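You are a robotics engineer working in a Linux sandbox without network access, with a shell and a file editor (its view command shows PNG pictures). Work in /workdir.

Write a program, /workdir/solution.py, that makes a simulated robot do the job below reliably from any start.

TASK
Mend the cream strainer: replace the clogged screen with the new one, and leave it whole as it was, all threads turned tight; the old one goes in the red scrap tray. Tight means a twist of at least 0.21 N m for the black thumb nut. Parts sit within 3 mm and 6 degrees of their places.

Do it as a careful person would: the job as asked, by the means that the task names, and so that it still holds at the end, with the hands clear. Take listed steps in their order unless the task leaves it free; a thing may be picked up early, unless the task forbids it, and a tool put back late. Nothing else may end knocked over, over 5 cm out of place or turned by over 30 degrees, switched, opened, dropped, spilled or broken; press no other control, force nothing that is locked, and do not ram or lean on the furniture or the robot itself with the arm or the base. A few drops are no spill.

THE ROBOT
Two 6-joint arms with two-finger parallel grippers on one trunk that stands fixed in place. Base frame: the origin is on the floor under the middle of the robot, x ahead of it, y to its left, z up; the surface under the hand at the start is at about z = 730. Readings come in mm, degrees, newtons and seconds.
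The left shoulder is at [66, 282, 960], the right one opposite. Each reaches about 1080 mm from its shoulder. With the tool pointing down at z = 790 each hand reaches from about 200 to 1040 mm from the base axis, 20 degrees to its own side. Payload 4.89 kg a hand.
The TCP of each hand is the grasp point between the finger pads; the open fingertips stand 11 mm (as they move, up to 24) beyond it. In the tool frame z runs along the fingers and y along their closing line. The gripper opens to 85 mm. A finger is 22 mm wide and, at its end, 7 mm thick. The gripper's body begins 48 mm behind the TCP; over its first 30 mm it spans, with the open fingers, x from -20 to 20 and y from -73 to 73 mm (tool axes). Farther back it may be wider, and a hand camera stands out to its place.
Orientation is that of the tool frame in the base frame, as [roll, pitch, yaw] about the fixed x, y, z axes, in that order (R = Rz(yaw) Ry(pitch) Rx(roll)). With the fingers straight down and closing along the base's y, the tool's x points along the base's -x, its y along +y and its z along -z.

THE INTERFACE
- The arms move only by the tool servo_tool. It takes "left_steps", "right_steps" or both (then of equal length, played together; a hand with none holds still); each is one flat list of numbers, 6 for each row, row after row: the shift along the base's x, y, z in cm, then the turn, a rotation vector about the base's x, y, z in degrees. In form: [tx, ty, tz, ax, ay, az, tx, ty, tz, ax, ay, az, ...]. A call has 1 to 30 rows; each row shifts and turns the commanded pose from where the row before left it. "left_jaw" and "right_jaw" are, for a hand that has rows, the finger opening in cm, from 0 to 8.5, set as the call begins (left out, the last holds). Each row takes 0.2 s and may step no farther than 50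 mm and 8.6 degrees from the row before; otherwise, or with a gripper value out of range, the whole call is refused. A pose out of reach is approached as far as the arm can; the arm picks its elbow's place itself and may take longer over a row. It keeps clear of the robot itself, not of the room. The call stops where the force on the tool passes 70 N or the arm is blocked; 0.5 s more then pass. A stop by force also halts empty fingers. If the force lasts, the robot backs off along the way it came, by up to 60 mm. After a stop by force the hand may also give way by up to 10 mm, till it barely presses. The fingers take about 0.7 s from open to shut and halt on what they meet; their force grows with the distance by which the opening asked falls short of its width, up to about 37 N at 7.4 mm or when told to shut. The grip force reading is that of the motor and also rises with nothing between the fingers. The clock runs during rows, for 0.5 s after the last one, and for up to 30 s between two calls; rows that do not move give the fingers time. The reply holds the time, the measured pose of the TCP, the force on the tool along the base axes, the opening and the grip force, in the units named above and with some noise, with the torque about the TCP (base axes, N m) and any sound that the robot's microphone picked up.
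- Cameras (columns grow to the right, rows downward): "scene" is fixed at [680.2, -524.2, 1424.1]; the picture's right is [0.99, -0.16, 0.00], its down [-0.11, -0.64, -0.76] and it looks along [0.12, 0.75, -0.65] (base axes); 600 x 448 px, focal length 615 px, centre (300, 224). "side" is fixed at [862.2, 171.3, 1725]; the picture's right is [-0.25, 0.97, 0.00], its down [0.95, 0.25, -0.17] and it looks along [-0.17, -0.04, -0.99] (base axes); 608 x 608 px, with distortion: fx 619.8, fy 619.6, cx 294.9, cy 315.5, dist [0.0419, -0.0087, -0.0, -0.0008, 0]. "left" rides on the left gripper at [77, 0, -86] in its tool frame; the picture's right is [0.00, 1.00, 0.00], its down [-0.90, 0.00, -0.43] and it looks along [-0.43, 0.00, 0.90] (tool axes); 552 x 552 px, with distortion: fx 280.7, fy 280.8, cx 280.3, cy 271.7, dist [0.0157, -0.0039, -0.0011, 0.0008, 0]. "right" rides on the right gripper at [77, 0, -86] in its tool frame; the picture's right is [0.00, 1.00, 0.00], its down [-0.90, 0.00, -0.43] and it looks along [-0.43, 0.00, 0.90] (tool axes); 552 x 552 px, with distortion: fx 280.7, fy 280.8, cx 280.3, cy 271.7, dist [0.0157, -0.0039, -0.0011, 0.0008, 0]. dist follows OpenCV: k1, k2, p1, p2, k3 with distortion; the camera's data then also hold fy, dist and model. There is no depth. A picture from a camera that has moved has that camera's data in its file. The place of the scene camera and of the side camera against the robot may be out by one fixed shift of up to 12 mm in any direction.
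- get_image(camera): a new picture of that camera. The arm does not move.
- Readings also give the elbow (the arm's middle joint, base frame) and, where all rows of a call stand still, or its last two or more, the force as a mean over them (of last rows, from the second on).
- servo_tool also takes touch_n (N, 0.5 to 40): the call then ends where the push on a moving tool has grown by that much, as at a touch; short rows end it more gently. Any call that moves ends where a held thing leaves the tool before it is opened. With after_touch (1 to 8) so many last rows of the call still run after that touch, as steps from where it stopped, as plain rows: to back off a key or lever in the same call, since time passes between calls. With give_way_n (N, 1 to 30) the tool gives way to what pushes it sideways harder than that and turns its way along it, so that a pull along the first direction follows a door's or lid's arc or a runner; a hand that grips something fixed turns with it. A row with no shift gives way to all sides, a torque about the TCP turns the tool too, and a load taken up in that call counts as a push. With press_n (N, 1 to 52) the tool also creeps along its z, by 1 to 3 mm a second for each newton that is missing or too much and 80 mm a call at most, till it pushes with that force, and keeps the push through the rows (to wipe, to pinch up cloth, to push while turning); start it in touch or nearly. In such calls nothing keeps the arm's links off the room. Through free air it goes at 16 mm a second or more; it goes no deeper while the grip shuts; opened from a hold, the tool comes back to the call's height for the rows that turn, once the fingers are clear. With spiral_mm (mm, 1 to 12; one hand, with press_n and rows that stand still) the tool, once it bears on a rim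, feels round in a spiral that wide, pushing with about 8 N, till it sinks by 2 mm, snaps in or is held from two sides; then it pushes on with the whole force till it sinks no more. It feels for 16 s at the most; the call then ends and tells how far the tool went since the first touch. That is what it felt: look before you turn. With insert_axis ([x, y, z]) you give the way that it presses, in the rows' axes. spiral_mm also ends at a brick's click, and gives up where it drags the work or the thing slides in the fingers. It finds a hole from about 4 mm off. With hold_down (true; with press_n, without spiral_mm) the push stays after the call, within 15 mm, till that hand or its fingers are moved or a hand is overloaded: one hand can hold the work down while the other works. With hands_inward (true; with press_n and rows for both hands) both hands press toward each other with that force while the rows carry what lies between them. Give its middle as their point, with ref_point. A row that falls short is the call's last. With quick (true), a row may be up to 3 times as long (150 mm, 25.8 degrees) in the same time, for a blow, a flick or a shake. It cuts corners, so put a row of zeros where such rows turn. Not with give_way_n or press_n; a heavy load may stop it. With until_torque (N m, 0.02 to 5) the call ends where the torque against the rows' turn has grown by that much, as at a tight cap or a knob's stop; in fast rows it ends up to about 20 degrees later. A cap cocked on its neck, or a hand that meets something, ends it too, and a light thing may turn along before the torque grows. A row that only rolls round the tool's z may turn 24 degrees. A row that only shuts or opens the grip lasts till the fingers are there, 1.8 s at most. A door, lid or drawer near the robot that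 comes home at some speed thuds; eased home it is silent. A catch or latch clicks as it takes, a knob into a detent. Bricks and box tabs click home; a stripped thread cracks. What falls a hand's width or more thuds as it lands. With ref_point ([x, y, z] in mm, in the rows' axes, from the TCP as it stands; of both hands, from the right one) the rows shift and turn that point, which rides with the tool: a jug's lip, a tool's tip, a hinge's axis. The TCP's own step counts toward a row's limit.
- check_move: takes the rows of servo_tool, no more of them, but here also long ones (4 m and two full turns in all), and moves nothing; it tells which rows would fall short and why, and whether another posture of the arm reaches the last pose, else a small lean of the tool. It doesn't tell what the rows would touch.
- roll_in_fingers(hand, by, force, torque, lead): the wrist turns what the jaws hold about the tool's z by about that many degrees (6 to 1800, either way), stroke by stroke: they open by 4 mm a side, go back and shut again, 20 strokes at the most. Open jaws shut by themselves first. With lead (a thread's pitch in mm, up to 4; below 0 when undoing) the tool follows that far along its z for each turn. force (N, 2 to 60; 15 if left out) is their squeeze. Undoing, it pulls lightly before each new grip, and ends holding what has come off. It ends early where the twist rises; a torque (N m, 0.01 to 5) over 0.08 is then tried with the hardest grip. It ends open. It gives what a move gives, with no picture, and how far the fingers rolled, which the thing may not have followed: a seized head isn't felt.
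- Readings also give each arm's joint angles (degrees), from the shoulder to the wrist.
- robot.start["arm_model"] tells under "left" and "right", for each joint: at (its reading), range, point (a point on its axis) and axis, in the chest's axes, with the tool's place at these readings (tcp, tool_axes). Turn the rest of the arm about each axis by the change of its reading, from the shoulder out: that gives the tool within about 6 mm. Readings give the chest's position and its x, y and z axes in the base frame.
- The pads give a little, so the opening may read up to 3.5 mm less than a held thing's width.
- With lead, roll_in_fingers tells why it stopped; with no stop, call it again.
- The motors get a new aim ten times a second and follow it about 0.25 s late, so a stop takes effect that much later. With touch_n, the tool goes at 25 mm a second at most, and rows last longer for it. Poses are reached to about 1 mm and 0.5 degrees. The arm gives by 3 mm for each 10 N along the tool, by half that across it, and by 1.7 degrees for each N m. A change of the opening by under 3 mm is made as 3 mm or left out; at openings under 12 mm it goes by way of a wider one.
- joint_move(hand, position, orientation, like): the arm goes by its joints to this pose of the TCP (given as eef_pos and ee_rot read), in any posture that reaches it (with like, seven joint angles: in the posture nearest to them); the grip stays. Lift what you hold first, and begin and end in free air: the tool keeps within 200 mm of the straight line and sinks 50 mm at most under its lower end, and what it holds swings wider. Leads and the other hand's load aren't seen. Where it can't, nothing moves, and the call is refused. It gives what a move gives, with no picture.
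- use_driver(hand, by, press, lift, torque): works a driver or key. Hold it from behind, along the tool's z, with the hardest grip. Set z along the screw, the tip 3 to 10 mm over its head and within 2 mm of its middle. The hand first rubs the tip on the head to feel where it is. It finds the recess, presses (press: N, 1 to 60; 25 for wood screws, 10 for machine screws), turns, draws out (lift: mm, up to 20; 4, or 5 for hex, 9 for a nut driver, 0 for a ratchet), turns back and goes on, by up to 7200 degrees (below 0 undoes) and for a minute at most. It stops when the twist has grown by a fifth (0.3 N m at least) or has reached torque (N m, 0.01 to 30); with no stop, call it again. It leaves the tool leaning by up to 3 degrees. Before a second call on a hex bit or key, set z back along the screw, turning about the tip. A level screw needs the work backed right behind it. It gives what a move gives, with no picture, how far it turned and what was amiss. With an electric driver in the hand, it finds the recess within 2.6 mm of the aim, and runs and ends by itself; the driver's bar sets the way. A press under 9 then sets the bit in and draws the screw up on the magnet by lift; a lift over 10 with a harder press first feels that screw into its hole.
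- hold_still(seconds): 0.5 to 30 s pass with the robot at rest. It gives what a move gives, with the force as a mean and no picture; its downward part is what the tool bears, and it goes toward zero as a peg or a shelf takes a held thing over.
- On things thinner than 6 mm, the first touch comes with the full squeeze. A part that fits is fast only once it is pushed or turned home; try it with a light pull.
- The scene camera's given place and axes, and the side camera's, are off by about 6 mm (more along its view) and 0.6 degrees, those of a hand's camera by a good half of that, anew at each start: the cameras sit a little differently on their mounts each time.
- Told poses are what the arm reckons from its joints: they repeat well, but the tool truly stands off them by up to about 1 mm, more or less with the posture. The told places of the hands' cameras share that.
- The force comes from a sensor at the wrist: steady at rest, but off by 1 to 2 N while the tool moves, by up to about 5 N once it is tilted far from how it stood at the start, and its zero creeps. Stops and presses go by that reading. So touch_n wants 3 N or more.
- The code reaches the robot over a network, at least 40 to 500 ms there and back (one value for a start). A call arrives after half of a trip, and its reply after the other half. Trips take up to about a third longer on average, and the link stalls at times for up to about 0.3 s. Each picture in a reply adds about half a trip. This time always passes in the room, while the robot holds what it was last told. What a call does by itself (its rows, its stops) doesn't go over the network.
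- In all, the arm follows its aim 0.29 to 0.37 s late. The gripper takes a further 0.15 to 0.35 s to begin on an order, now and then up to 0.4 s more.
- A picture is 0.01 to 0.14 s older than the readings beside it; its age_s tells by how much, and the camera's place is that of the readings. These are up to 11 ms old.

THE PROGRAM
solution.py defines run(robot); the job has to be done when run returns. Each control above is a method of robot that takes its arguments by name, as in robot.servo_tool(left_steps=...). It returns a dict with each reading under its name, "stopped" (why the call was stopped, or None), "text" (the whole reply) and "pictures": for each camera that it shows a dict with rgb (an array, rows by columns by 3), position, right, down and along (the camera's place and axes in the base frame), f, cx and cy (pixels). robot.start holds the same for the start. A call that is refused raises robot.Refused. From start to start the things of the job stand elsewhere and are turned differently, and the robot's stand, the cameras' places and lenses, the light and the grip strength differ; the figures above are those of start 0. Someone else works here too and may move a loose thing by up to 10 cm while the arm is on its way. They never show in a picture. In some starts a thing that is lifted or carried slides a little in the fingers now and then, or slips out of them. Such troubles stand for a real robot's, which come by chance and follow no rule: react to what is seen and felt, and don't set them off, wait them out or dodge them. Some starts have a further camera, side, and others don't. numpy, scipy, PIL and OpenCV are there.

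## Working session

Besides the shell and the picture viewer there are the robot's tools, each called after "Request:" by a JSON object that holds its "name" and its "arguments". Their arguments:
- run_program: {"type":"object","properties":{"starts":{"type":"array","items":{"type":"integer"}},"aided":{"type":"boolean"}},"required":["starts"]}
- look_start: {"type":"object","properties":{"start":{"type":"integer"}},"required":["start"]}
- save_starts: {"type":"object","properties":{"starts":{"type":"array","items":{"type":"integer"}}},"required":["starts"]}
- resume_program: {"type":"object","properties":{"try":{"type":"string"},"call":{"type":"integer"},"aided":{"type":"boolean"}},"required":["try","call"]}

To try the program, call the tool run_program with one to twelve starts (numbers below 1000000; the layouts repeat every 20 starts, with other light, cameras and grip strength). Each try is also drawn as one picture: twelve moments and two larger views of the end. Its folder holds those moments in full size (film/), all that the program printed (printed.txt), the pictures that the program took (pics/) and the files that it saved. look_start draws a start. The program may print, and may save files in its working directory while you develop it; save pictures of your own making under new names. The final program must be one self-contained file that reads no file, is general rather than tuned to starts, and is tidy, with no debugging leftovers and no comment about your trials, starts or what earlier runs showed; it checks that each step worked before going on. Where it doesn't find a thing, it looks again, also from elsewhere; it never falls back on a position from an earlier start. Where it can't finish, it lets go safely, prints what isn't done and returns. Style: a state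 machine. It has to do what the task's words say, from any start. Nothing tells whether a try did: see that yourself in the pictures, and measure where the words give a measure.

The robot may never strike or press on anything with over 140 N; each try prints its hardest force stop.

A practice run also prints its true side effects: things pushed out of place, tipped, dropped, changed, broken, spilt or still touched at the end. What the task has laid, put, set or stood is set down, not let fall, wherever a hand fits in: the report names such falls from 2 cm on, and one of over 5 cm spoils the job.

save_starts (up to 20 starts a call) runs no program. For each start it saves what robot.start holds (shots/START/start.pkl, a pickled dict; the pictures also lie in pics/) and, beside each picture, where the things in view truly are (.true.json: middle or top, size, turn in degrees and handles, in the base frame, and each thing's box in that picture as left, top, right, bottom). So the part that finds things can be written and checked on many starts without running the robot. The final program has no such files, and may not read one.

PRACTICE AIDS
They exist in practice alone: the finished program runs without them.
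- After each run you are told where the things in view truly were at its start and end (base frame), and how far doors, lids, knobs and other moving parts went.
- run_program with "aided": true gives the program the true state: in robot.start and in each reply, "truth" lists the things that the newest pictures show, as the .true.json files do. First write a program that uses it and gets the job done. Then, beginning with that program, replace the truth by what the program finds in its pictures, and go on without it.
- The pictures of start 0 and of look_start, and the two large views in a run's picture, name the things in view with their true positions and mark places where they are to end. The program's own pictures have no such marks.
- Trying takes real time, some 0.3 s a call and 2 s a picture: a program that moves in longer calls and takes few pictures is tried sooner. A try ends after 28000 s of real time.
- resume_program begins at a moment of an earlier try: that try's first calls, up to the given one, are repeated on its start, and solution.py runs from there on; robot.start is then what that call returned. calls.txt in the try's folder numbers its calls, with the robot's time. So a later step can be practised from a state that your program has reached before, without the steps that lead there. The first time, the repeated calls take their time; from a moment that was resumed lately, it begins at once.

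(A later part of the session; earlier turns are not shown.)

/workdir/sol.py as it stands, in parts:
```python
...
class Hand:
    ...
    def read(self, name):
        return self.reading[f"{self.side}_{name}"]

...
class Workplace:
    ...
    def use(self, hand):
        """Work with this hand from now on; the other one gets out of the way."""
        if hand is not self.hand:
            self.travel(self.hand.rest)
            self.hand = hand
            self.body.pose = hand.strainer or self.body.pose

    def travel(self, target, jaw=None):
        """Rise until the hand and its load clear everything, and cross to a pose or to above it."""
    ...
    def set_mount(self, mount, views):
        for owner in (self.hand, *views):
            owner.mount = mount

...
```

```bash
            raise Setback(f"the {self.hand.side} hand has no way to the {part.name}'s place")
        return choices[int(np.argmin(costs))]

    def side_grasp(self, part, height, width, yaw, lean=0):
        """A grasp on the axis of a fallen part, as deep as what it lies on allows."""
        R, point = pointing_down(yaw, lean), part.pose(UP * height)
        floor = max(part.corners[:, 2].min(), self.z) + 2
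        bite = min(BITE, (point[2] - floor - 11 * abs(R[2, 0])) / -R[2, 2])
        return Pose(R, point + R[:, 2] * (bite - fingertip(width))), width

    def grasps(self, part):
        """The (tool pose, width) pairs that take a part from straight above."""
        pose = part.pose
        if pose.tilt < 6 or pose.tilt > 174:
            yaws = np.arange(0, 360, 15) if part.is_round else pose.yaw + np.array([0, 180])
        else:
            yaws = heading(pose.axis) + np.array([0, 180])
        if pose.tilt < 6:
            return [(Pose(pointing_down(yaw), pose(UP * part.hold)), part.width) for yaw in yaws]
        grasps = [self.side_grasp(part, *waist, yaw) for waist in self.upper_waists(part) for yaw in yaws]
        if abs(pose.tilt - 90) < 6:
            grasps += [self.side_grasp(part, part.shape.height / 2, part.shape.height, yaw + 90) for yaw in yaws]
        return grasps

    @staticmethod
    def upper_waists(part):
        heights = [part.pose(UP * height)[2] for height, _ in part.waists]
        return [waist for waist, height in zip(part.waists, heights) if height > max(heights) - 3]

    def approach(self, part, grasp, width):
        """Bring the open fingers round a part, checking its place on the way down."""
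        hand, relative = self.hand, part.pose.inverse() * grasp
        over = UP * (part.corners[:, 2].max() + 8 - grasp(gripper_points(wide_for(width)))[:, 2].min())
        self.travel(grasp.shifted(over), wide_for(width))
        if hand.pose.t[2] > (grasp.t + over)[2] + 30:
            self.confirm(part)
        hand.move((part.pose * relative).shifted(over), 15)
        self.confirm(part)
        hand.settle((part.pose * relative).shifted(over))
        if hand.move(part.pose * relative, 4, touch_n=5):
            raise Setback(f"the fingers met something on their way to the {part.name}", part)
        self.confirm(part)
        hand.settle(part.pose * relative)

    def take(self, part, grasp=None):
        """Grip a part and lift it free."""
        hand = self.hand
        tool, width = grasp or self.roomiest(self.grasps(part), part)
        self.approach(part, tool, width)
        if part in self.nuts and apart(part.pose.t, self.seat(part).t) < 5:
            self.unscrew(part)
        else:
            hand.grip(part, width)
        hand.sight_load(self.others())
        rise = max(self.z + part.entry - part.pose.t[2], 0) if self.on_strainer(part) else 0
        if hand.feel(UP * (rise + 6), 4, 12):
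            hand.release()
            raise Setback(f"the {part.name} is stuck", part)

    def hand_for(self, *places):
        """A hand that reaches all of these places, else one that reaches the first."""
        for wanted in (places, places[:1]):
            for hand in self.hands:
                if all(hand.reaches(place, self.z + CARRY) for place in wanted):
                    return hand
        return min(self.hands, key=lambda hand: apart(hand.base, places[0]))

    def fetch(self, part, destination, upright=True):
        """Get a part into a hand that reaches its destination, standing it up first if need be."""
        for _ in range(6):
            self.use(self.hand_for(part.middle, destination))
            arrives = self.hand is self.hand_for(destination) or self.hand.reaches(destination, self.z + CARRY)
            if arrives and upright and part.pose.tilt > 6:
                self.tip_up(part)
                continue
            self.take(part)
            if arrives:
                return
            self.park()
        raise Setback(f"the {part.name} couldn't be got into a fit grip", part)

    def free_spots(self, part, radius):
        """Places on the bench for a part, best first: roomy, near the strainer and in both hands' reach."""
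        room = np.minimum(self.bench.room, self.bench.distance_to(self.others(part)))[::3, ::3].ravel()
        places = self.bench.grid[::3, ::3].reshape(-1, 3)
        merit = np.minimum(room - radius, 45) - 0.1 * apart(places, self.body.middle)
        for index in np.argsort(-merit):
            if room[index] > radius and all(hand.reaches(places[index], self.z + CARRY) for hand in self.hands):
                yield places[index]

    def placing(self, place, level):
        """The roomiest tool pose that rests the load at a place."""
        hand, part = self.hand, self.hand.load
        R = rotation(UP * part.pose.yaw) if part.pose.tilt < 25 else part.pose.R
        poses = [part.shape.resting(rotation(UP * turn) @ R, place, level) for turn in range(0, 360, 15)]
        return self.roomiest([(pose * hand.in_hand.inverse(), round(hand.held_width)) for pose in poses], part)[0]

    def lower(self, target):
        """Lower the load until it rests, and let go."""
        hand, part = self.hand, self.hand.load
        if hand.pose.t[2] > target.t[2] + 45:
            hand.move(target.shifted(UP * 40), 15)
        if not hand.move(target.shifted(UP * 5), 4, touch_n=5) and not hand.feel(-UP * 15):
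            raise Setback(f"the {part.name} found nothing to rest on")
        if hand.pose.t[2] > target.t[2] + 15:
            raise Setback(f"the {part.name} met something on its way down")
        hand.release()
        part.pose = target * hand.in_hand

    def park(self):
        """Set the load down on a free part of the bench."""
        part = self.hand.load
        radius = 0.8 * apart(part.corners, part.middle).max()
        place = next(self.free_spots(part, radius), None)
        if place is None:
            raise Setback(f"there is no room for the {part.name}")
        target = self.placing(place, self.z)
        self.travel(target)
        self.lower(target)

    def tippings(self, part):
        """(cost, grasp, width, lean at the end) for the ways to tip a part toward upright where it lies."""
        pose, hand = part.pose, self.hand
        across = heading(part.middle - hand.base) + 90
        rising = across if pose.tilt > 174 else heading(pose.axis)
        if abs(wrap(rising - across, 180)) > 25:
            return []
        turn, ways = min(pose.tilt, 2 * MOST_LEAN), []
        waist = max(self.upper_waists(part))
        for yaw, sense in ((rising, 1), (rising + 180, -1)):
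            first = sense * min(MOST_LEAN, turn / 2 + 5)
            grasp, width = self.side_grasp(part, *waist, yaw, first)
            R = pointing_down(yaw, first - sense * turn) @ grasp.R.T @ pose.R
            end = part.shape.resting(R, part.middle, self.z) * pose.inverse() * grasp
            end = end.shifted(UP * max(self.z + 1 - end(gripper_points(width))[:, 2].min(), 0))
            cost = sum(self.crowding(tool, wide_for(width), part) for tool in (grasp, end))
            ways.append((cost + 0.5 * (sense < 0) * (pose.tilt < 174), (grasp, width), end))
        return ways

    def tip_up(self, part):
        """Bring a fallen part one step nearer to standing: tip it where there is room, else lay it there."""
        hand = self.hand
        cost, grasp, end = min(self.tippings(part), key=lambda way: way[0], default=(math.inf, None, None))
        if cost < part.tolerated:
            self.take(part, grasp)
            hand.move(hand.pose.shifted(UP * 35), 10)
            hand.move(end.shifted(UP * 35), 10)
            self.lower(end)
            self.look_again(part)
        else:
            self.take(part)
            target = self.tipping_place(part)
            self.travel(target)
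            self.lower(target)
            self.look_again(part)

    def look_again(self, part):
        """See how a part has come to rest."""
        place = part.middle
        pose = self.pick_out(part, self.look_round(place, LOW), place, 60)
        if pose is None:
            raise Setback(f"the {part.name} didn't stay where it was put", part)
        part.pose = pose

    def tipping_place(self, part):
        """The tool pose that lays the load where it can best be tipped."""
        hand, held, best = self.hand, part.pose, (math.inf, None)
        hand.load, places = None, []
        for place in self.free_spots(part, 70):
            if all(apart(place, other) > 40 for other in places):
                places.append(place)
            if len(places) == 12:
                break
        for place, side in itertools.product(places, (-90, 90)):
            turn = heading(place - hand.base) + side - heading(held.axis)
            part.pose = part.shape.resting(rotation(UP * turn) @ held.R, place, self.z)
            tool = part.pose * hand.in_hand.inverse()
            cost = min(way[0] for way in self.tippings(part)) + self.crowding(tool, 85, part)
            best = min(best, (cost, tool), key=lambda entry: entry[0])
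        hand.load, part.pose = part, held
        if best[1] is None:
            raise Setback(f"there is no room to stand the {part.name} up")
        part.tolerated = best[0] + 3
        return best[1]

    def over_seat(self, part):
        """Carry the load to above its seat."""
        hand, seat = self.hand, self.seat(part)
        turns = range(0, 360, 15) if part.is_round else (0, 180)
        tools = [seat.nudged((0, 0, 0, 0, 0, turn)) * hand.in_hand.inverse() for turn in turns]
        if not part.is_round and abs(hand.twist(tools[0])) < MOST_TWIST:
            tools = tools[:1]
        self.travel(self.roomiest([(tool, part.width) for tool in tools], part)[0])

    def insert(self, part, home):
        """Lower the load into or onto its seat until its foot is at the height home."""
        hand, seat = self.hand, self.seat(part)
        yaw = part.pose.yaw if part.is_round else seat.yaw + 180 * round(wrap(part.pose.yaw - seat.yaw) / 180)
        ready = Pose.upright(*seat.t[:2], self.z + part.entry + 5, yaw)
        hand.move(ready.shifted(UP * 5) * hand.in_hand.inverse(), 10)
        for nudge in NUDGES:
            hand.sight_load(self.others())
            hand.settle(ready.shifted(hand.pose.R @ (*nudge, 0)) * hand.in_hand.inverse())
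            start = hand.pose
            touched = hand.feel(-UP * (part.entry + 10 - home), 2.5 if part.entry - home > 30 else 1.5)
            if touched and part.pose.t[2] < self.z + home + 3:
                return
            hand.move(start, 5)
        raise Setback(f"the {part.name} won't go home")

    def fit(self, part):
        """Fetch a part, put it in its place in the strainer and see that it is there."""
        self.fetch(part, self.seat(part).t)
        self.over_seat(part)
        self.insert(part, part.seat[2])
        self.hand.release()
        part.pose = Pose.upright(*self.seat(part).t, part.pose.yaw)
        self.confirm(part)

    def regrip(self, nut, sense):
        """Take a nut on its stud afresh, with the wrist ready for a stroke."""
        hand, seat = self.hand, self.seat(nut)
        height = np.clip(nut.pose.t[2], seat.t[2], self.z + THREAD_START)
        if hand.load:
            hand.release()
        hand.wind_up(sense)
        nut.pose = seat.at_height(height)
        target = Pose(pointing_down(tool_yaw(hand.pose)), nut.pose(UP * nut.hold))
        if np.linalg.norm(target.t - hand.pose.t) > 0.6 or angle_between(target.axis, hand.pose.axis) > 0.6:
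            hand.move(target)
        hand.grip(nut, nut.width)

    def stroke(self, nut, sense, **guard):
        """Turn a gripped nut through the wrist's range, then feel whether it is on its thread."""
        hand, start = self.hand, nut.pose
        resisted = hand.spin(sense * 2 * ROLL_LIMIT, **guard)
        return resisted, start.shifted(UP * sense * PITCH * 2 * ROLL_LIMIT / 360)

    def unscrew(self, nut):
        """Undo a nut until a light pull lifts it."""
        for _ in range(MOST_STROKES):
            self.regrip(nut, 1)
            _, risen = self.stroke(nut, 1)
            if not self.hand.feel(UP * 8, 1, 6):
                return
            nut.pose = risen
        self.hand.release()
        raise Setback(f"the {nut.name} won't come off", nut)

    def screw_on(self, nut):
        """Start a nut on its thread and run it down until it meets the cover."""
        hand = self.hand
        self.fetch(nut, self.seat(nut).t)
        self.over_seat(nut)
        hand.wind_up(-1)
        self.insert(nut, THREAD_START)
        threaded = False
        for count in range(MOST_STROKES):
            if not threaded:
                hand.play([np.r_[-UP * 1.5, 0, 0, 0]])
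            resisted, sunk = self.stroke(nut, -1, until_torque=SEATING_TORQUE)
            if resisted and count > 3:
                hand.release()
                nut.pose = self.seat(nut)
                return
            threaded = threaded or hand.feel(UP * 8, 1, 6)
            if threaded:
                nut.pose = sunk
            elif count > 1 or not hand.feel(-UP * 14):
                raise Setback(f"the {nut.name} didn't take its thread")
            self.regrip(nut, -1)
        hand.release()
        raise Setback(f"the {nut.name} doesn't come down on the cover", nut)

    def tighten(self, nut):
        """Turn a nut until, twice running, it bears the torque."""
        hand, borne = self.hand, 0
        self.approach(nut, Pose(pointing_down(0), nut.pose(UP * nut.hold)), nut.width)
        unloaded = hand.read("moment")[2]
        hand.wind_up(-1)
        for _ in range(MOST_STROKES):
            hand.grip(nut, nut.width)
            if hand.spin(-36, 1.2, until_torque=TIGHT_TORQUE) or hand.read("moment")[2] - unloaded > SLIPPING_TORQUE:
                borne += 1
            else:
                borne = 0
                hand.spin(-200, until_torque=SEATING_TORQUE)
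            hand.release()
            nut.pose = self.seat(nut)
            if borne == 2:
                return
            if not borne:
                hand.wind_up(-1)
        raise Setback(f"the {nut.name} won't turn tight", nut)
E
cat > src/70_job.py <<'E'

# ---------------------------------------------------------------- the job

LOOKOUTS = ((660, 60), (660, -60), (620, 200), (620, -200), (520, 0), (760, 0))
MOST_SETBACKS = 5      # in one state


class State(Enum):
    FIND_STRAINER = "find the strainer"
    SURVEY = "calibrate the cameras and survey the bench"
    FIND_SPARES = "find the scrap tray and the new screen"
    UNDO_NUTS = "undo the thumb nuts"
    TAKE_OFF_COVER = "take off the cover"
    TAKE_OUT_RETAINER = "take out the retainer"
    SCRAP_OLD_SCREEN = "put the clogged screen in the scrap tray"
    FIT_NEW_SCREEN = "fit the new screen"
    FIT_RETAINER = "fit the retainer"
    FIT_COVER = "fit the cover"
    FIT_NUTS = "screw on the thumb nuts"
    TIGHTEN_NUTS = "tighten the thumb nuts"
    INSPECT = "inspect the work"
    RECOVER = "recover from a setback"
    GIVE_UP = "give up"
    DONE = "done"


STEPS = list(State)[:list(State).index(State.RECOVER)]


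class Job(Handler):
    """The state machine. Each state is the method of its name; it returns the next state or raises Setback."""

    def __init__(self, robot):
        super().__init__(robot)
        self.step = STEPS[0]       # the step that is under way, also while recovering
        self.setbacks = dict.fromkeys(STEPS, 0)
        self.lost = []
        self.survey_views = []
        self.run_down = set()

    def run(self):
        state = self.step
        while state is not State.DONE:
            if state in STEPS:
                self.step = state
            try:
                state = getattr(self, state.name.lower())()
            except (Setback, self.robot.Refused) as setback:
                state = self.note(setback)

    def note(self, setback):
        print(f"Setback in '{self.step.value}': {setback}")
        lost = getattr(setback, "lost", None)
        if lost and lost not in self.lost:
            self.lost.append(lost)
        self.setbacks[self.step] += 1
        return State.RECOVER if self.setbacks[self.step] <= MOST_SETBACKS else State.GIVE_UP

    def find_strainer(self):
        for hand in reversed(self.hands):
            self.hand = hand
            if hand is not self.hands[0]:
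                self.travel(hand.rest)
        whole, views = Thing("strainer", WHOLE_STRAINER, bar=0.55), []
        for place in LOOKOUTS:
            views.append(self.look_from(place, HIGH + 30, 0))
            pose = len(views) > 1 and self.pick_out(whole, views[-2:], np.array(place), 450)
            if pose:
                self.place_strainer(pose.at_height(self.z))
                self.survey_views = views
                return State.SURVEY
        raise Setback("the strainer is nowhere to be seen")

    def survey(self):
        views = []
        for hand in reversed(self.hands):
            self.use(hand)
            views = self.calibrate(gauge_height=not views) + views
        self.set_mount(self.hand.mount, self.survey_views)
        self.survey_views = views + self.survey_views
        return State.FIND_SPARES

    def find_spares(self):
        self.bench = Bench(self.survey_views, self.body.pose, self.others())
        for thing in (self.tray, self.new_screen):
            thing.pose = self.pick_out(thing, self.survey_views[:3], self.body.middle, 350)
            if not thing.pose:
                self.search(thing)
        self.bench = Bench(self.survey_views, self.body.pose, self.others())
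        return State.UNDO_NUTS

    def put_aside(self, part):
        if self.on_strainer(part):
            self.fetch(part, self.body.middle, upright=False)
            self.park()

    def undo_nuts(self):
        for nut in self.nuts:
            self.put_aside(nut)
        return State.TAKE_OFF_COVER

    def take_off_cover(self):
        self.put_aside(self.cover)
        return State.TAKE_OUT_RETAINER

    def take_out_retainer(self):
        self.put_aside(self.retainer)
        return State.SCRAP_OLD_SCREEN

    def scrap_old_screen(self):
        self.put_in_tray(self.old_screen)
        return State.FIT_NEW_SCREEN

    def put_in_tray(self, part):
        self.fetch(part, self.tray.middle, upright=False)
        for height in (CARRY, 60, 0):
            target = self.placing(self.tray.middle, self.z + TRAY_FLOOR)
            if height == CARRY:
                self.travel(target)
            elif height:
                self.hand.move(target.shifted(UP * height), 15)
            else:
                self.lower(target)
            self.confirm(self.tray)
        self.check_tray(part)

    def check_tray(self, part):
        view = self.look_from(self.tray.middle, LOW, 0)
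        self.confirm(self.tray, view)
        self.confirm(part, view)
        if not self.in_tray(part):
            raise Setback(f"the {part.name} isn't in the tray", part)

    def fit_new_screen(self):
        self.fit(self.new_screen)
        return State.FIT_RETAINER

    def fit_retainer(self):
        self.fit(self.retainer)
        return State.FIT_COVER

    def fit_cover(self):
        self.fit(self.cover)
        return State.FIT_NUTS

    def fit_nuts(self):
        for nut in self.nuts:
            if nut not in self.run_down:
                self.screw_on(nut)
                self.run_down.add(nut)
        return State.TIGHTEN_NUTS

    def tighten_nuts(self):
        for nut in reversed(self.nuts):
            self.tighten(nut)
        return State.INSPECT

    def inspect(self):
        if not self.in_tray(self.old_screen):
            self.put_in_tray(self.old_screen)
        views = self.look_round(self.body.middle, LOW)
        for part in (self.cover, *self.nuts):
            others = self.others(part)
            pose = refine(part.shape, self.seat(part), views, (1, 1, 4, 0, 0, 1), FAR_SPANS, others)
            if agreement(part.shape, pose, views, others) < part.bar or pose.t[2] > self.seat(part).t[2] + 2.5:
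                raise Setback(f"the {part.name} doesn't sit as it should")
        self.check_tray(self.old_screen)
        self.travel(self.hand.rest)
        print("The strainer is mended, and the clogged screen is in the scrap tray.")
        return State.DONE

    def recover(self):
        while self.lost:
            self.search(self.lost[0])
            self.lost.pop(0)
        if self.hand.load:
            self.park()
        return self.step

    def give_up(self):
        for action in (self.let_go, lambda: self.travel(self.hand.rest)):
            try:
                action()
            except (Setback, self.robot.Refused) as setback:
                print(f"While giving up: {setback}")
        print("Not done:", "; ".join(step.value for step in STEPS[STEPS.index(self.step):]))
        return State.DONE

    def let_go(self):
        if self.hand.load:
            self.park()


def run(robot):
    Job(robot).run()
E
python3 - <<'E'
s=open('src/20_parts.py').read()
s=s.replace("    fitted: bool = True\n","    tolerated: float = 3.0     # the crowding up to which it is tipped where it lies\n").replace("def screen(name, shape, fitted):","def screen(name, shape):").replace(", fitted=fitted)",")")
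open('src/20_parts.py','w').write(s)
s=open('src/30_vision.py').read()
s=s.replace("EDGE_DIRECTIONS = 8\n","""EDGE_DIRECTIONS = 8
NEAR_SPANS = (3, 2, 1.5, 1.5)               # how far, in pixels, each round of a fit looks for edges
MIDDLE_SPANS = (5, 4) + NEAR_SPANS
FAR_SPANS = (8, 7, 6) + MIDDLE_SPANS
""").replace("spans=(4, 3, 2, 1.5, 1.5)","spans")
s+='''

def alike(shape, a, b):
    """Whether two poses are about the same, as far as pictures tell."""
    return np.linalg.norm(a(shape.middle) - b(shape.middle)) < 8 and angle_between(a.axis, b.axis) < 25
'''
open('src/30_vision.py','w').write(s)
s=open('src/40_hand.py').read()
s=s.replace("        self.in_hand = None        # the load's pose in the tool's axes\n","""        self.held_width = None
        self.in_hand = None        # the load's pose in the tool's axes
        self.sighted = None        # ... and as the camera last made it out
""")
s=s.replace("self.load, self.in_hand, self.held_width = part, in_hand, self.opening","self.load, self.held_width, self.in_hand, self.sighted = part, self.opening, in_hand, None")
s+='''
    def sight_load(self, others):
        """Look at the load. If it has slid in the fingers since the last look, allow for that."""
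        part, view, before = self.load, self.look(past_load=False), self.sighted or self.in_hand
        pivot, to_camera = before.inverse()(UP * 12), self.mount.inverse()

        def seen_from(x, _=None):
            return to_camera * before.nudged(x, pivot)

        spread = (2, 0.5, 2, 0.3, 3, 0 if part.is_round else 3)
        fits = [before.nudged(adjust(part.shape, [view], seen_from, spread, spans, others), pivot)
                for spans in (NEAR_SPANS, FAR_SPANS)]
        scores = [agreement(part.shape, view.tool * fit, [view], others) for fit in fits]
        now = fits[int(scores[1] > scores[0] + 0.03)]
        if self.sighted:
            if max(scores) < 0.7 * part.bar:
                raise Setback(f"the {part.name} has shifted too far in the fingers")
            pixels = [view.pixels((to_camera * pose)(part.shape.points)) for pose in (before, now)]
            if np.linalg.norm(pixels[1] - pixels[0], axis=1).mean() < 1.2:
                return
            self.in_hand = now * before.inverse() * self.in_hand
            part.pose = self.pose * self.in_hand
        self.sighted = now
'''
open('src/40_hand.py','w').write(s)
E
cat > dev_shim.py <<'E'


# ======== dev shim (practice only) ========
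import pickle as _pk, time as _time, traceback as _tb
_TN = {'first thumb nut': 'black thumb nut', 'second thumb nut': 'black thumb nut', 'cover': 'strainer cover', 'retainer': 'screen retainer',
       'new screen': 'new screen', 'clogged screen': 'clogged screen', 'scrap tray': 'red scrap tray', 'strainer': 'strainer cover'}
class _D: log = None; n = 0; truth = None; job = None; t = 0
def _log(*a): print(f'{_D.t:6.1f}', *a, file=_D.log, flush=True)
def _r(v, k=1): return np.round(np.asarray(v, float), k).tolist()
def _true(thing, pose=None):
    pose = pose or thing.pose
    ts = [t for t in _D.truth or [] if t['name'] == _TN[thing.name]]
    if not ts or pose is None: return ''
    m = pose(thing.shape.middle); t = min(ts, key=lambda t: np.linalg.norm(np.array(t['centre']) - m))
    return f"ERR {_r(m - t['centre'])} tilt {pose.tilt:.0f}/{t['tilt']} yaw {wrap(pose.yaw):.1f}/{t['yaw']}"
class _Robot:
    def __init__(s, r): s._r = r; s.start = r.start; s.Refused = r.Refused; s.calls = 0
    def __getattr__(s, name):
        f = getattr(s._r, name)
        def g(**k):
            r = f(**k); s.calls += 1; _D.t = r.get('t', _D.t)
            if name == 'get_image':
                tr = r.get('truth'); _D.truth = tr['things'] if isinstance(tr, dict) else tr; _D.pic = r['pictures'][k['camera']]
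            elif name == 'servo_tool':
                h = 'left' if 'left_steps' in k else 'right'; st = np.reshape(k[h + '_steps'], (-1, 6))
                snd = [l for l in r['text'].split('\n') if 'sound' in l.lower() or 'heard' in l.lower()]
                _log(' ', s.calls, h[0], len(st), _r(st.sum(0) * (10, 10, 10, 1, 1, 1)), {a: b for a, b in k.items() if 'steps' not in a} or '', '->', r[h + '_eef_pos'], r[h + '_ee_rot'], 'F', r[h + '_force'], 'Mz', r[h + '_moment'][2],
                     'o', r[h + '_opening'], 'j7', r[h + '_joint angles'][-1], (r['stopped'] or '')[11:70], snd or '')
            return r
        return g
def _wrap(cls, name, after=None, before=None):
    f = getattr(cls, name)
    def g(self, *a, **k):
        if before: before(self, *a, **k)
        r = f(self, *a, **k)
        if after: after(self, r, *a, **k)
        return r
    setattr(cls, name, g)
def _looked(hand, view, *a, **k):
    p = dict(_D.pic); p['rgb'] = cv2.imencode('.png', p['rgb'])[1]; J = _D.job
    _pk.dump(dict(pic=p, truth=_D.truth, hand=hand.side, opening=hand.opening, tool=(view.tool.R, view.tool.t), mount=(hand.mount.R, hand.mount.t), colour=view.bench_colour,
                  load=hand.load and hand.load.name, things={t.name: (t.pose.R, t.pose.t) for t in J.things if t.pose}), open(f'v{_D.n:03d}.pkl', 'wb'))
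    view.n = _D.n; _D.n += 1
_wrap(Hand, 'look', _looked)
_agreement = agreement
_D.scores = []
def agreement(*a, **k):
    s = _agreement(*a, **k); _D.scores.append(round(float(s), 2)); return s
def _clear(*a, **k): _D.scores = []
_wrap(Workplace, 'confirm', lambda s, r, thing, *a: _log('CONFIRM', _D.n - 1, thing.name, _D.scores, _true(thing)), _clear)
_wrap(Workplace, 'pick_out', lambda s, r, thing, views, *a: _log('PICK', [v.n for v in views], thing.name, sorted(_D.scores)[::-1][:5], r and _r(r(thing.shape.middle)), r and _true(thing, r)), _clear)
_wrap(Workplace, 'calibrate', lambda s, r, *a, **k: _log('CALIB', s.hand.side, _D.scores, _r(s.body.pose.t, 2), round(s.body.pose.yaw, 2), 'mount', _r(s.hand.mount.t - s.hand.told_mount.t), _true(s.cover)), _clear)
_wrap(Hand, 'sight_load', lambda s, r, *a: _log('SIGHT', _D.n - 1, s.load.name, _D.scores, 'in_hand', _r(s.in_hand.t), _true(s.load)), _clear)
_wrap(Job, 'note', None, lambda s, e: _log('SETBACK', e, _D.scores[-2:], 'view', _D.n - 1, getattr(e, 'lost', None) and _true(e.lost)))
_wrap(Handler, 'insert', lambda s, r, part, home: _log('HOME', part.name, _r(part.pose.t[2] - s.z - home)))
_wrap(Handler, 'lower', lambda s, r, target: _log('DOWN', _r(s.hand.pose.t - target.t)))
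for _s in State:
    if _s is not State.DONE: _wrap(Job, _s.name.lower(), None, lambda s, _n=_s.name: _log('STATE', _n))
def run(robot):
    _D.log = open('log.txt', 'w'); _D.job = Job(_Robot(robot)); t0 = _time.time()
    try: DEV(_D.job) if 'DEV' in globals() else _D.job.run()
    except Exception: print(_tb.format_exc()[-900:])
    print('sim', _D.t, 'real', round(_time.time() - t0), 'pics', _D.n)
E
cat > build.sh <<'E'
#!/bin/bash
# build.sh: sol.py only; build.sh dev [extra.py]: solution.py with shim; build.sh final: solution.py pure
cd /workdir; cat src/*.py | python3 -c "
import sys,re
s=sys.stdin.read(); s=re.sub(r'\n+(# -{20,})',r'\n\n\n\1',s); open('sol.py','w').write(s)"
python3 -m pyflakes sol.py 2>/dev/null
[ "$1" = dev ] && cat sol.py dev_shim.py $2 > solution.py
[ "$1" = final ] && cp sol.py solution.py
python3 -c "import sol"; awk 'length>120{print FILENAME": "FNR" too long"}' sol.py; exit 0
E
./build.sh dev; wc -l sol.py
```

```text
sol.py: 536 too long
1510 sol.py
```

```bash
cd /workdir && python3 - <<'E'
s=open('src/70_job.py').read()
s=s.replace('''        for hand in reversed(self.hands):
            self.hand = hand
            if hand is not self.hands[0]:
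                self.travel(hand.rest)
        whole,''','''        self.use(self.hands[1])
        whole,''')
s=s.replace("                self.survey_views = views\n","")
s=s.replace('''        self.set_mount(self.hand.mount, self.survey_views)
        self.survey_views = views + self.survey_views
''','''        self.survey_views = views
''')
open('src/70_job.py','w').write(s)
E
./build.sh dev; wc -l src/*; sed -n 536p sol.py; ls src
```

```text
sol.py: 536 too long
   17 src/00_head.py
  204 src/10_geometry.py
   80 src/20_parts.py
   42 src/25_gripper.py
  232 src/30_vision.py
   45 src/35_bench.py
  168 src/40_hand.py
  193 src/50_workplace.py
  326 src/60_handling.py
  190 src/70_job.py
 1497 total
    return sum(edges) / max(len(edges), 0.4 * total * min(len(views), 3), 1) * (min(1, 0.2 + np.mean(tones)) if tones else 1)
00_head.py
10_geometry.py
20_parts.py
25_gripper.py
30_vision.py
35_bench.py
40_hand.py
50_workplace.py
60_handling.py
70_job.py
```

Request:
{"name": "run_program", "arguments": {"starts": [3], "aided": true}}

```text
start 3: the program ran to its end; ended at 846 s after 438 calls; force stops 0; side effects: none; picture: runs/009_start3/film.png
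truly, at the start (base frame, mm): new screen middle [510.0, 68.0, 765.0], turned -96.0 degrees; strainer cover middle [650.0, -45.0, 825.0], turned -90.0 degrees; black thumb nut middle [650.0, 13.0, 832.0], turned -90.0 degrees; black thumb nut middle [650.0, -103.0, 832.0], turned -90.0 degrees; scrap top [641.0, -167.0, 734.0], turned -177.0 degrees; dial thermometer middle [699.0, -481.0, 763.0], turned -90.0 degrees; blue mould sleeve middle [650.0, -430.0, 752.0], turned -90.0 degrees; pink mould sleeve middle [600.0, -430.0, 752.0], turned -90.0 degrees; pink mould sleeve middle [650.0, -480.0, 752.0], turned -90.0 degrees; blue mould sleeve middle [600.0, -480.0, 752.0], turned -90.0 degrees; sleeve rack middle [650.0, -480.0, 741.0], turned -90.0 degrees; blue mould sleeve middle [650.0, -530.0, 752.0], turned -90.0 degrees; pink mould sleeve middle [600.0, -530.0, 752.0], turned -90.0 degrees; brown eye shadow middle [627.0, 304.0, 734.0], turned -90.0 degrees; green eye shadow middle [689.0, 304.0, 734.0], turned -90.0 degrees; blue eye shadow middle [565.0, 304.0, 734.0], turned -90.0 degrees
truly, at the end (base frame, mm): new screen middle [651.0, -45.0, 787.0], turned -9.0 degrees; strainer cover middle [650.0, -45.0, 825.0], turned -90.0 degrees; black thumb nut middle [650.0, 13.0, 832.0], turned -76.0 degrees; black thumb nut middle [650.0, -103.0, 832.0], turned -17.0 degrees; clogged screen middle [639.0, -166.0, 769.0], turned -105.0 degrees; scrap top [641.0, -167.0, 734.0], turned -177.0 degrees; filling plate middle [515.0, -463.0, 737.0], turned -90.0 degrees; pink mould sleeve middle [600.0, -430.0, 752.0], turned -90.0 degrees; gold eye shadow middle [565.0, 418.0, 734.0], turned -90.0 degrees; blue mould sleeve middle [600.0, -480.0, 752.0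], turned -90.0 degrees; grey eye shadow middle [565.0, 361.0, 734.0], turned -90.0 degrees; pink mould sleeve middle [600.0, -530.0, 752.0], turned -90.0 degrees; blue eye shadow middle [565.0, 304.0, 734.0], turned -90.0 degrees; blue mould sleeve middle [650.0, -430.0, 752.0], turned -90.0 degrees; pink mould sleeve middle [650.0, -480.0, 752.0], turned -90.0 degrees; black eye shadow middle [627.0, 418.0, 734.0], turned -90.0 degrees
The strainer is mended, and the clogged screen is in the scrap tray.
sim 845.8 real 1116 pics 69
```

```bash
cd /workdir; grep -v "^ *[0-9.]*   " runs/009_start3/log.txt | cut -c1-190
```

```text
  49.7 CALIB right [0.83, 0.84] [649.84, -44.02, 730.57] 90.24 mount [2.9, -2.4, -1.9] ERR [-0.2, 1.0, 0.6] tilt 0/0 yaw 90.2/-90.0
  75.4 CALIB left [0.88, 0.89] [650.0, -45.12, 730.57] 89.79 mount [-1.3, 0.4, -1.7] ERR [-0.0, -0.1, 0.6] tilt 0/0 yaw 89.8/-90.0
  75.4 STATE FIND_SPARES
  75.4 PICK [8, 9, 10] scrap tray [0.72, 0.5, 0.43, 0.43, 0.39] [639.3, -166.2, 745.6] ERR [-1.7, 0.8, 0.6] tilt 0/0 yaw 2.4/-177.0
  75.4 PICK [8, 9, 10] new screen [0.75, 0.65, 0.5, 0.48, 0.46] [509.9, 68.4, 765.6] ERR [-0.1, 0.4, 0.6] tilt 0/0 yaw 1.7/-96.0
  75.4 STATE UNDO_NUTS
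 108.0 CONFIRM 14 first thumb nut [0.85, 0.85] ERR [0.1, -0.2, 0.6] tilt 0/0 yaw 89.8/-90.0
 113.9 CONFIRM 15 first thumb nut [0.9, 0.9] ERR [-0.0, -0.3, 0.6] tilt 0/0 yaw 89.8/-90.0
 203.4 SIGHT 16 first thumb nut [0.93, 0.93] in_hand [0.7, 0.0, 39.9] ERR [-0.2, -0.6, 1.2] tilt 0/0 yaw 39.9/-80.0
 219.2 DOWN [0.1, -0.1, 0.1]
 224.5 CONFIRM 17 second thumb nut [0.83, 0.82] ERR [0.1, -0.2, 0.6] tilt 0/0 yaw 89.8/-90.0
 230.4 CONFIRM 18 second thumb nut [0.78, 0.78] ERR [-0.2, 0.2, 0.6] tilt 0/0 yaw 89.8/-90.0
 319.4 SIGHT 19 second thumb nut [0.93, 0.93] in_hand [-0.0, 0.0, 40.6] ERR [-0.1, 0.0, 0.0] tilt 0/0 yaw 40.0/-79.0
 336.0 DOWN [-0.3, -0.3, -0.1]
 336.0 STATE TAKE_OFF_COVER
 341.8 CONFIRM 20 cover [0.92, 0.92] ERR [0.2, 0.2, 0.6] tilt 0/0 yaw 89.8/-90.0
 347.7 CONFIRM 21 cover [0.87, 0.87] ERR [0.2, 0.2, 0.6] tilt 0/0 yaw 89.8/-90.0
 352.9 SIGHT 22 cover [0.86, 0.86] in_hand [-0.4, 0.0, 34.5] ERR [0.2, 0.2, 0.6] tilt 0/0 yaw 89.8/-90.0
 367.2 DOWN [-0.1, -0.4, 0.1]
 367.2 STATE TAKE_OUT_RETAINER
 372.5 CONFIRM 23 retainer [0.77, 0.77] ERR [0.1, -0.5, 0.1] tilt 0/0 yaw 89.8/-90.0
 375.7 CONFIRM 24 retainer [0.67, 0.67] ERR [0.0, -0.4, 0.1] tilt 0/0 yaw 89.8/-90.0
 378.7 SIGHT 25 retainer [0.58, 0.58] in_hand [0.2, 0.0, 38.0] ERR [0.0, -0.4, 0.1] tilt 0/0 yaw 89.8/-90.0
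 391.7 DOWN [0.8, 0.1, -0.2]
 391.7 STATE SCRAP_OLD_SCREEN
 396.8 CONFIRM 26 clogged screen [0.86, 0.87] ERR [0.1, -0.0, 0.6] tilt 0/0 yaw 89.8/-90.0
 400.0 CONFIRM 27 clogged screen [0.85, 0.84] ERR [-0.1, -0.1, 0.6] tilt 0/0 yaw 89.8/-90.0
 405.3 SIGHT 28 clogged screen [0.94, 0.94] in_hand [0.7, 0.0, 81.0] ERR [-0.1, -0.1, 0.6] tilt 0/0 yaw 89.8/-90.0
 412.9 CONFIRM 29 scrap tray [0.72, 0.72] ERR [-1.3, 0.8, 0.6] tilt 0/0 yaw 2.4/-177.0
 415.1 CONFIRM 30 scrap tray [0.68, 0.68] ERR [-1.3, 1.2, 0.6] tilt 0/0 yaw 2.4/-177.0
 422.9 DOWN [-0.0, -0.3, -0.2]
 422.9 CONFIRM 31 scrap tray [0.66, 0.66] ERR [-1.2, 1.2, 0.6] tilt 0/0 yaw 2.2/-177.0
 427.8 CONFIRM 32 scrap tray [0.8, 0.79] ERR [-1.7, 1.4, 0.6] tilt 0/0 yaw 2.3/-177.0
 427.8 CONFIRM 32 clogged screen [0.88, 0.87] ERR [0.4, -0.1, 0.6] tilt 0/0 yaw 74.7/-105.0
 427.8 STATE FIT_NEW_SCREEN
 430.6 CONFIRM 33 new screen [0.77, 0.77] ERR [-0.4, -0.3, 0.6] tilt 0/0 yaw 1.7/-96.0
 432.5 CONFIRM 34 new screen [0.86, 0.86] ERR [-0.0, -0.6, 0.6] tilt 0/0 yaw 1.7/-96.0
 436.9 CONFIRM 35 new screen [0.84, 0.85] ERR [0.1, -0.4, 0.6] tilt 0/0 yaw 1.7/-96.0
 442.2 SIGHT 36 new screen [0.95, 0.95] in_hand [0.1, 0.0, 81.5] ERR [0.1, -0.4, 0.6] tilt 0/0 yaw 1.7/-96.0
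 453.0 SIGHT 37 new screen [0.86, 0.71] in_hand [0.1, 0.0, 81.5] ERR [-0.5, 0.2, 0.5] tilt 0/0 yaw 89.6/-8.0
 463.0 HOME new screen -0.1
 464.4 CONFIRM 38 new screen [0.54, 0.74] ERR [-0.0, -0.2, 0.6] tilt 0/0 yaw 89.6/-8.0
 464.4 STATE FIT_RETAINER
 467.8 CONFIRM 39 retainer [0.88, 0.88] ERR [-0.2, -0.2, 1.1] tilt 0/0 yaw 104.8/-75.0
 470.2 CONFIRM 40 retainer [0.81, 0.81] ERR [-0.3, -0.4, 1.1] tilt 0/0 yaw 104.8/-75.0
 473.4 CONFIRM 41 retainer [0.71, 0.71] ERR [-0.0, -0.4, 1.1] tilt 0/0 yaw 104.8/-75.0
 477.5 SIGHT 42 retainer [0.67, 0.68] in_hand [-0.2, 0.0, 37.9] ERR [-0.0, -0.4, 0.1] tilt 0/0 yaw 104.8/-75.0
 484.6 SIGHT 43 retainer [0.65, 0.69] in_hand [-0.2, 0.0, 37.9] ERR [-0.3, -0.9, 0.4] tilt 0/0 yaw 89.7/-90.0
 491.4 HOME retainer 0.0
 492.9 CONFIRM 44 retainer [0.76, 0.78] ERR [-0.4, -1.1, 0.1] tilt 0/0 yaw 89.7/-90.0
 492.9 STATE FIT_COVER
 496.7 CONFIRM 45 cover [0.93, 0.93] ERR [0.1, 0.4, 0.6] tilt 0/0 yaw 120.0/-60.0
 499.1 CONFIRM 46 cover [0.86, 0.86] ERR [-0.1, 0.4, 0.6] tilt 0/0 yaw 119.9/-60.0
 502.8 CONFIRM 47 cover [0.89, 0.88] ERR [0.0, 0.5, 0.6] tilt 0/0 yaw 119.9/-60.0
 508.3 SIGHT 48 cover [0.88, 0.88] in_hand [-0.2, 0.0, 35.4] ERR [0.0, 0.5, 0.6] tilt 0/0 yaw 119.9/-60.0
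 515.9 SIGHT 49 cover [0.86, 0.86] in_hand [-0.1, -0.1, 37.7] ERR [0.3, 0.1, 0.5] tilt 0/0 yaw 91.5/-88.0
 524.4 HOME cover 0.2
 525.7 CONFIRM 50 cover [0.89, 0.89] ERR [-0.1, -0.2, 0.6] tilt 0/0 yaw 90.2/-90.0
 525.7 STATE FIT_NUTS
 529.6 CONFIRM 51 first thumb nut [0.95, 0.95] ERR [0.3, -0.0, 0.6] tilt 0/0 yaw -35.1/-155.0
 532.0 CONFIRM 52 first thumb nut [0.83, 0.83] ERR [0.5, -0.1, 0.6] tilt 0/0 yaw -35.1/-155.0
 537.9 CONFIRM 53 first thumb nut [0.85, 0.85] ERR [0.6, -0.1, 0.6] tilt 0/0 yaw -35.1/-155.0
 540.7 SIGHT 54 first thumb nut [0.94, 0.95] in_hand [-0.2, 0.0, 40.3] ERR [-0.4, -0.1, 0.6] tilt 0/0 yaw -35.1/-155.0
 550.0 SIGHT 55 first thumb nut [0.95, 0.95] in_hand [-0.2, 0.0, 40.3] ERR [0.2, -0.3, 1.0] tilt 0/1 yaw 51.1/-69.0
 555.5 HOME first thumb nut 0.9
 650.3 CONFIRM 56 second thumb nut [0.94, 0.94] ERR [-0.6, 0.3, 0.6] tilt 0/0 yaw -50.0/-169.0
 653.0 CONFIRM 57 second thumb nut [0.93, 0.93] ERR [-0.4, 0.1, 0.6] tilt 0/0 yaw -50.0/-169.0
 658.8 CONFIRM 58 second thumb nut [0.9, 0.9] ERR [-0.3, 0.1, 0.6] tilt 0/0 yaw -50.0/-169.0
 662.7 SIGHT 59 second thumb nut [0.92, 0.92] in_hand [0.2, 0.0, 40.0] ERR [-0.3, 0.1, 0.6] tilt 0/0 yaw -50.0/-169.0
 674.2 SIGHT 60 second thumb nut [0.92, 0.91] in_hand [0.2, 0.0, 40.0] ERR [-0.1, -0.3, 0.2] tilt 0/0 yaw 117.9/-1.0
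 680.5 HOME second thumb nut 0.5
 766.9 STATE TIGHTEN_NUTS
 774.8 CONFIRM 61 second thumb nut [0.92, 0.92] ERR [0.1, 0.0, 0.6] tilt 0/0 yaw 89.8/0.0
 778.4 CONFIRM 62 second thumb nut [0.78, 0.78] ERR [-0.1, -0.2, 0.6] tilt 0/0 yaw 89.8/0.0
 805.5 CONFIRM 63 first thumb nut [0.91, 0.9] ERR [-0.1, -0.2, 0.6] tilt 0/0 yaw 89.8/-72.0
 810.2 CONFIRM 64 first thumb nut [0.84, 0.84] ERR [-0.1, -0.1, 0.6] tilt 0/0 yaw 89.8/-72.0
 826.9 STATE INSPECT
 841.2 CONFIRM 68 scrap tray [0.79, 0.79] ERR [-1.7, 1.3, 0.6] tilt 0/0 yaw 2.3/-177.0
 841.2 CONFIRM 68 clogged screen [0.88, 0.88] ERR [0.3, -0.2, 0.6] tilt 0/0 yaw 74.7/-105.0
```

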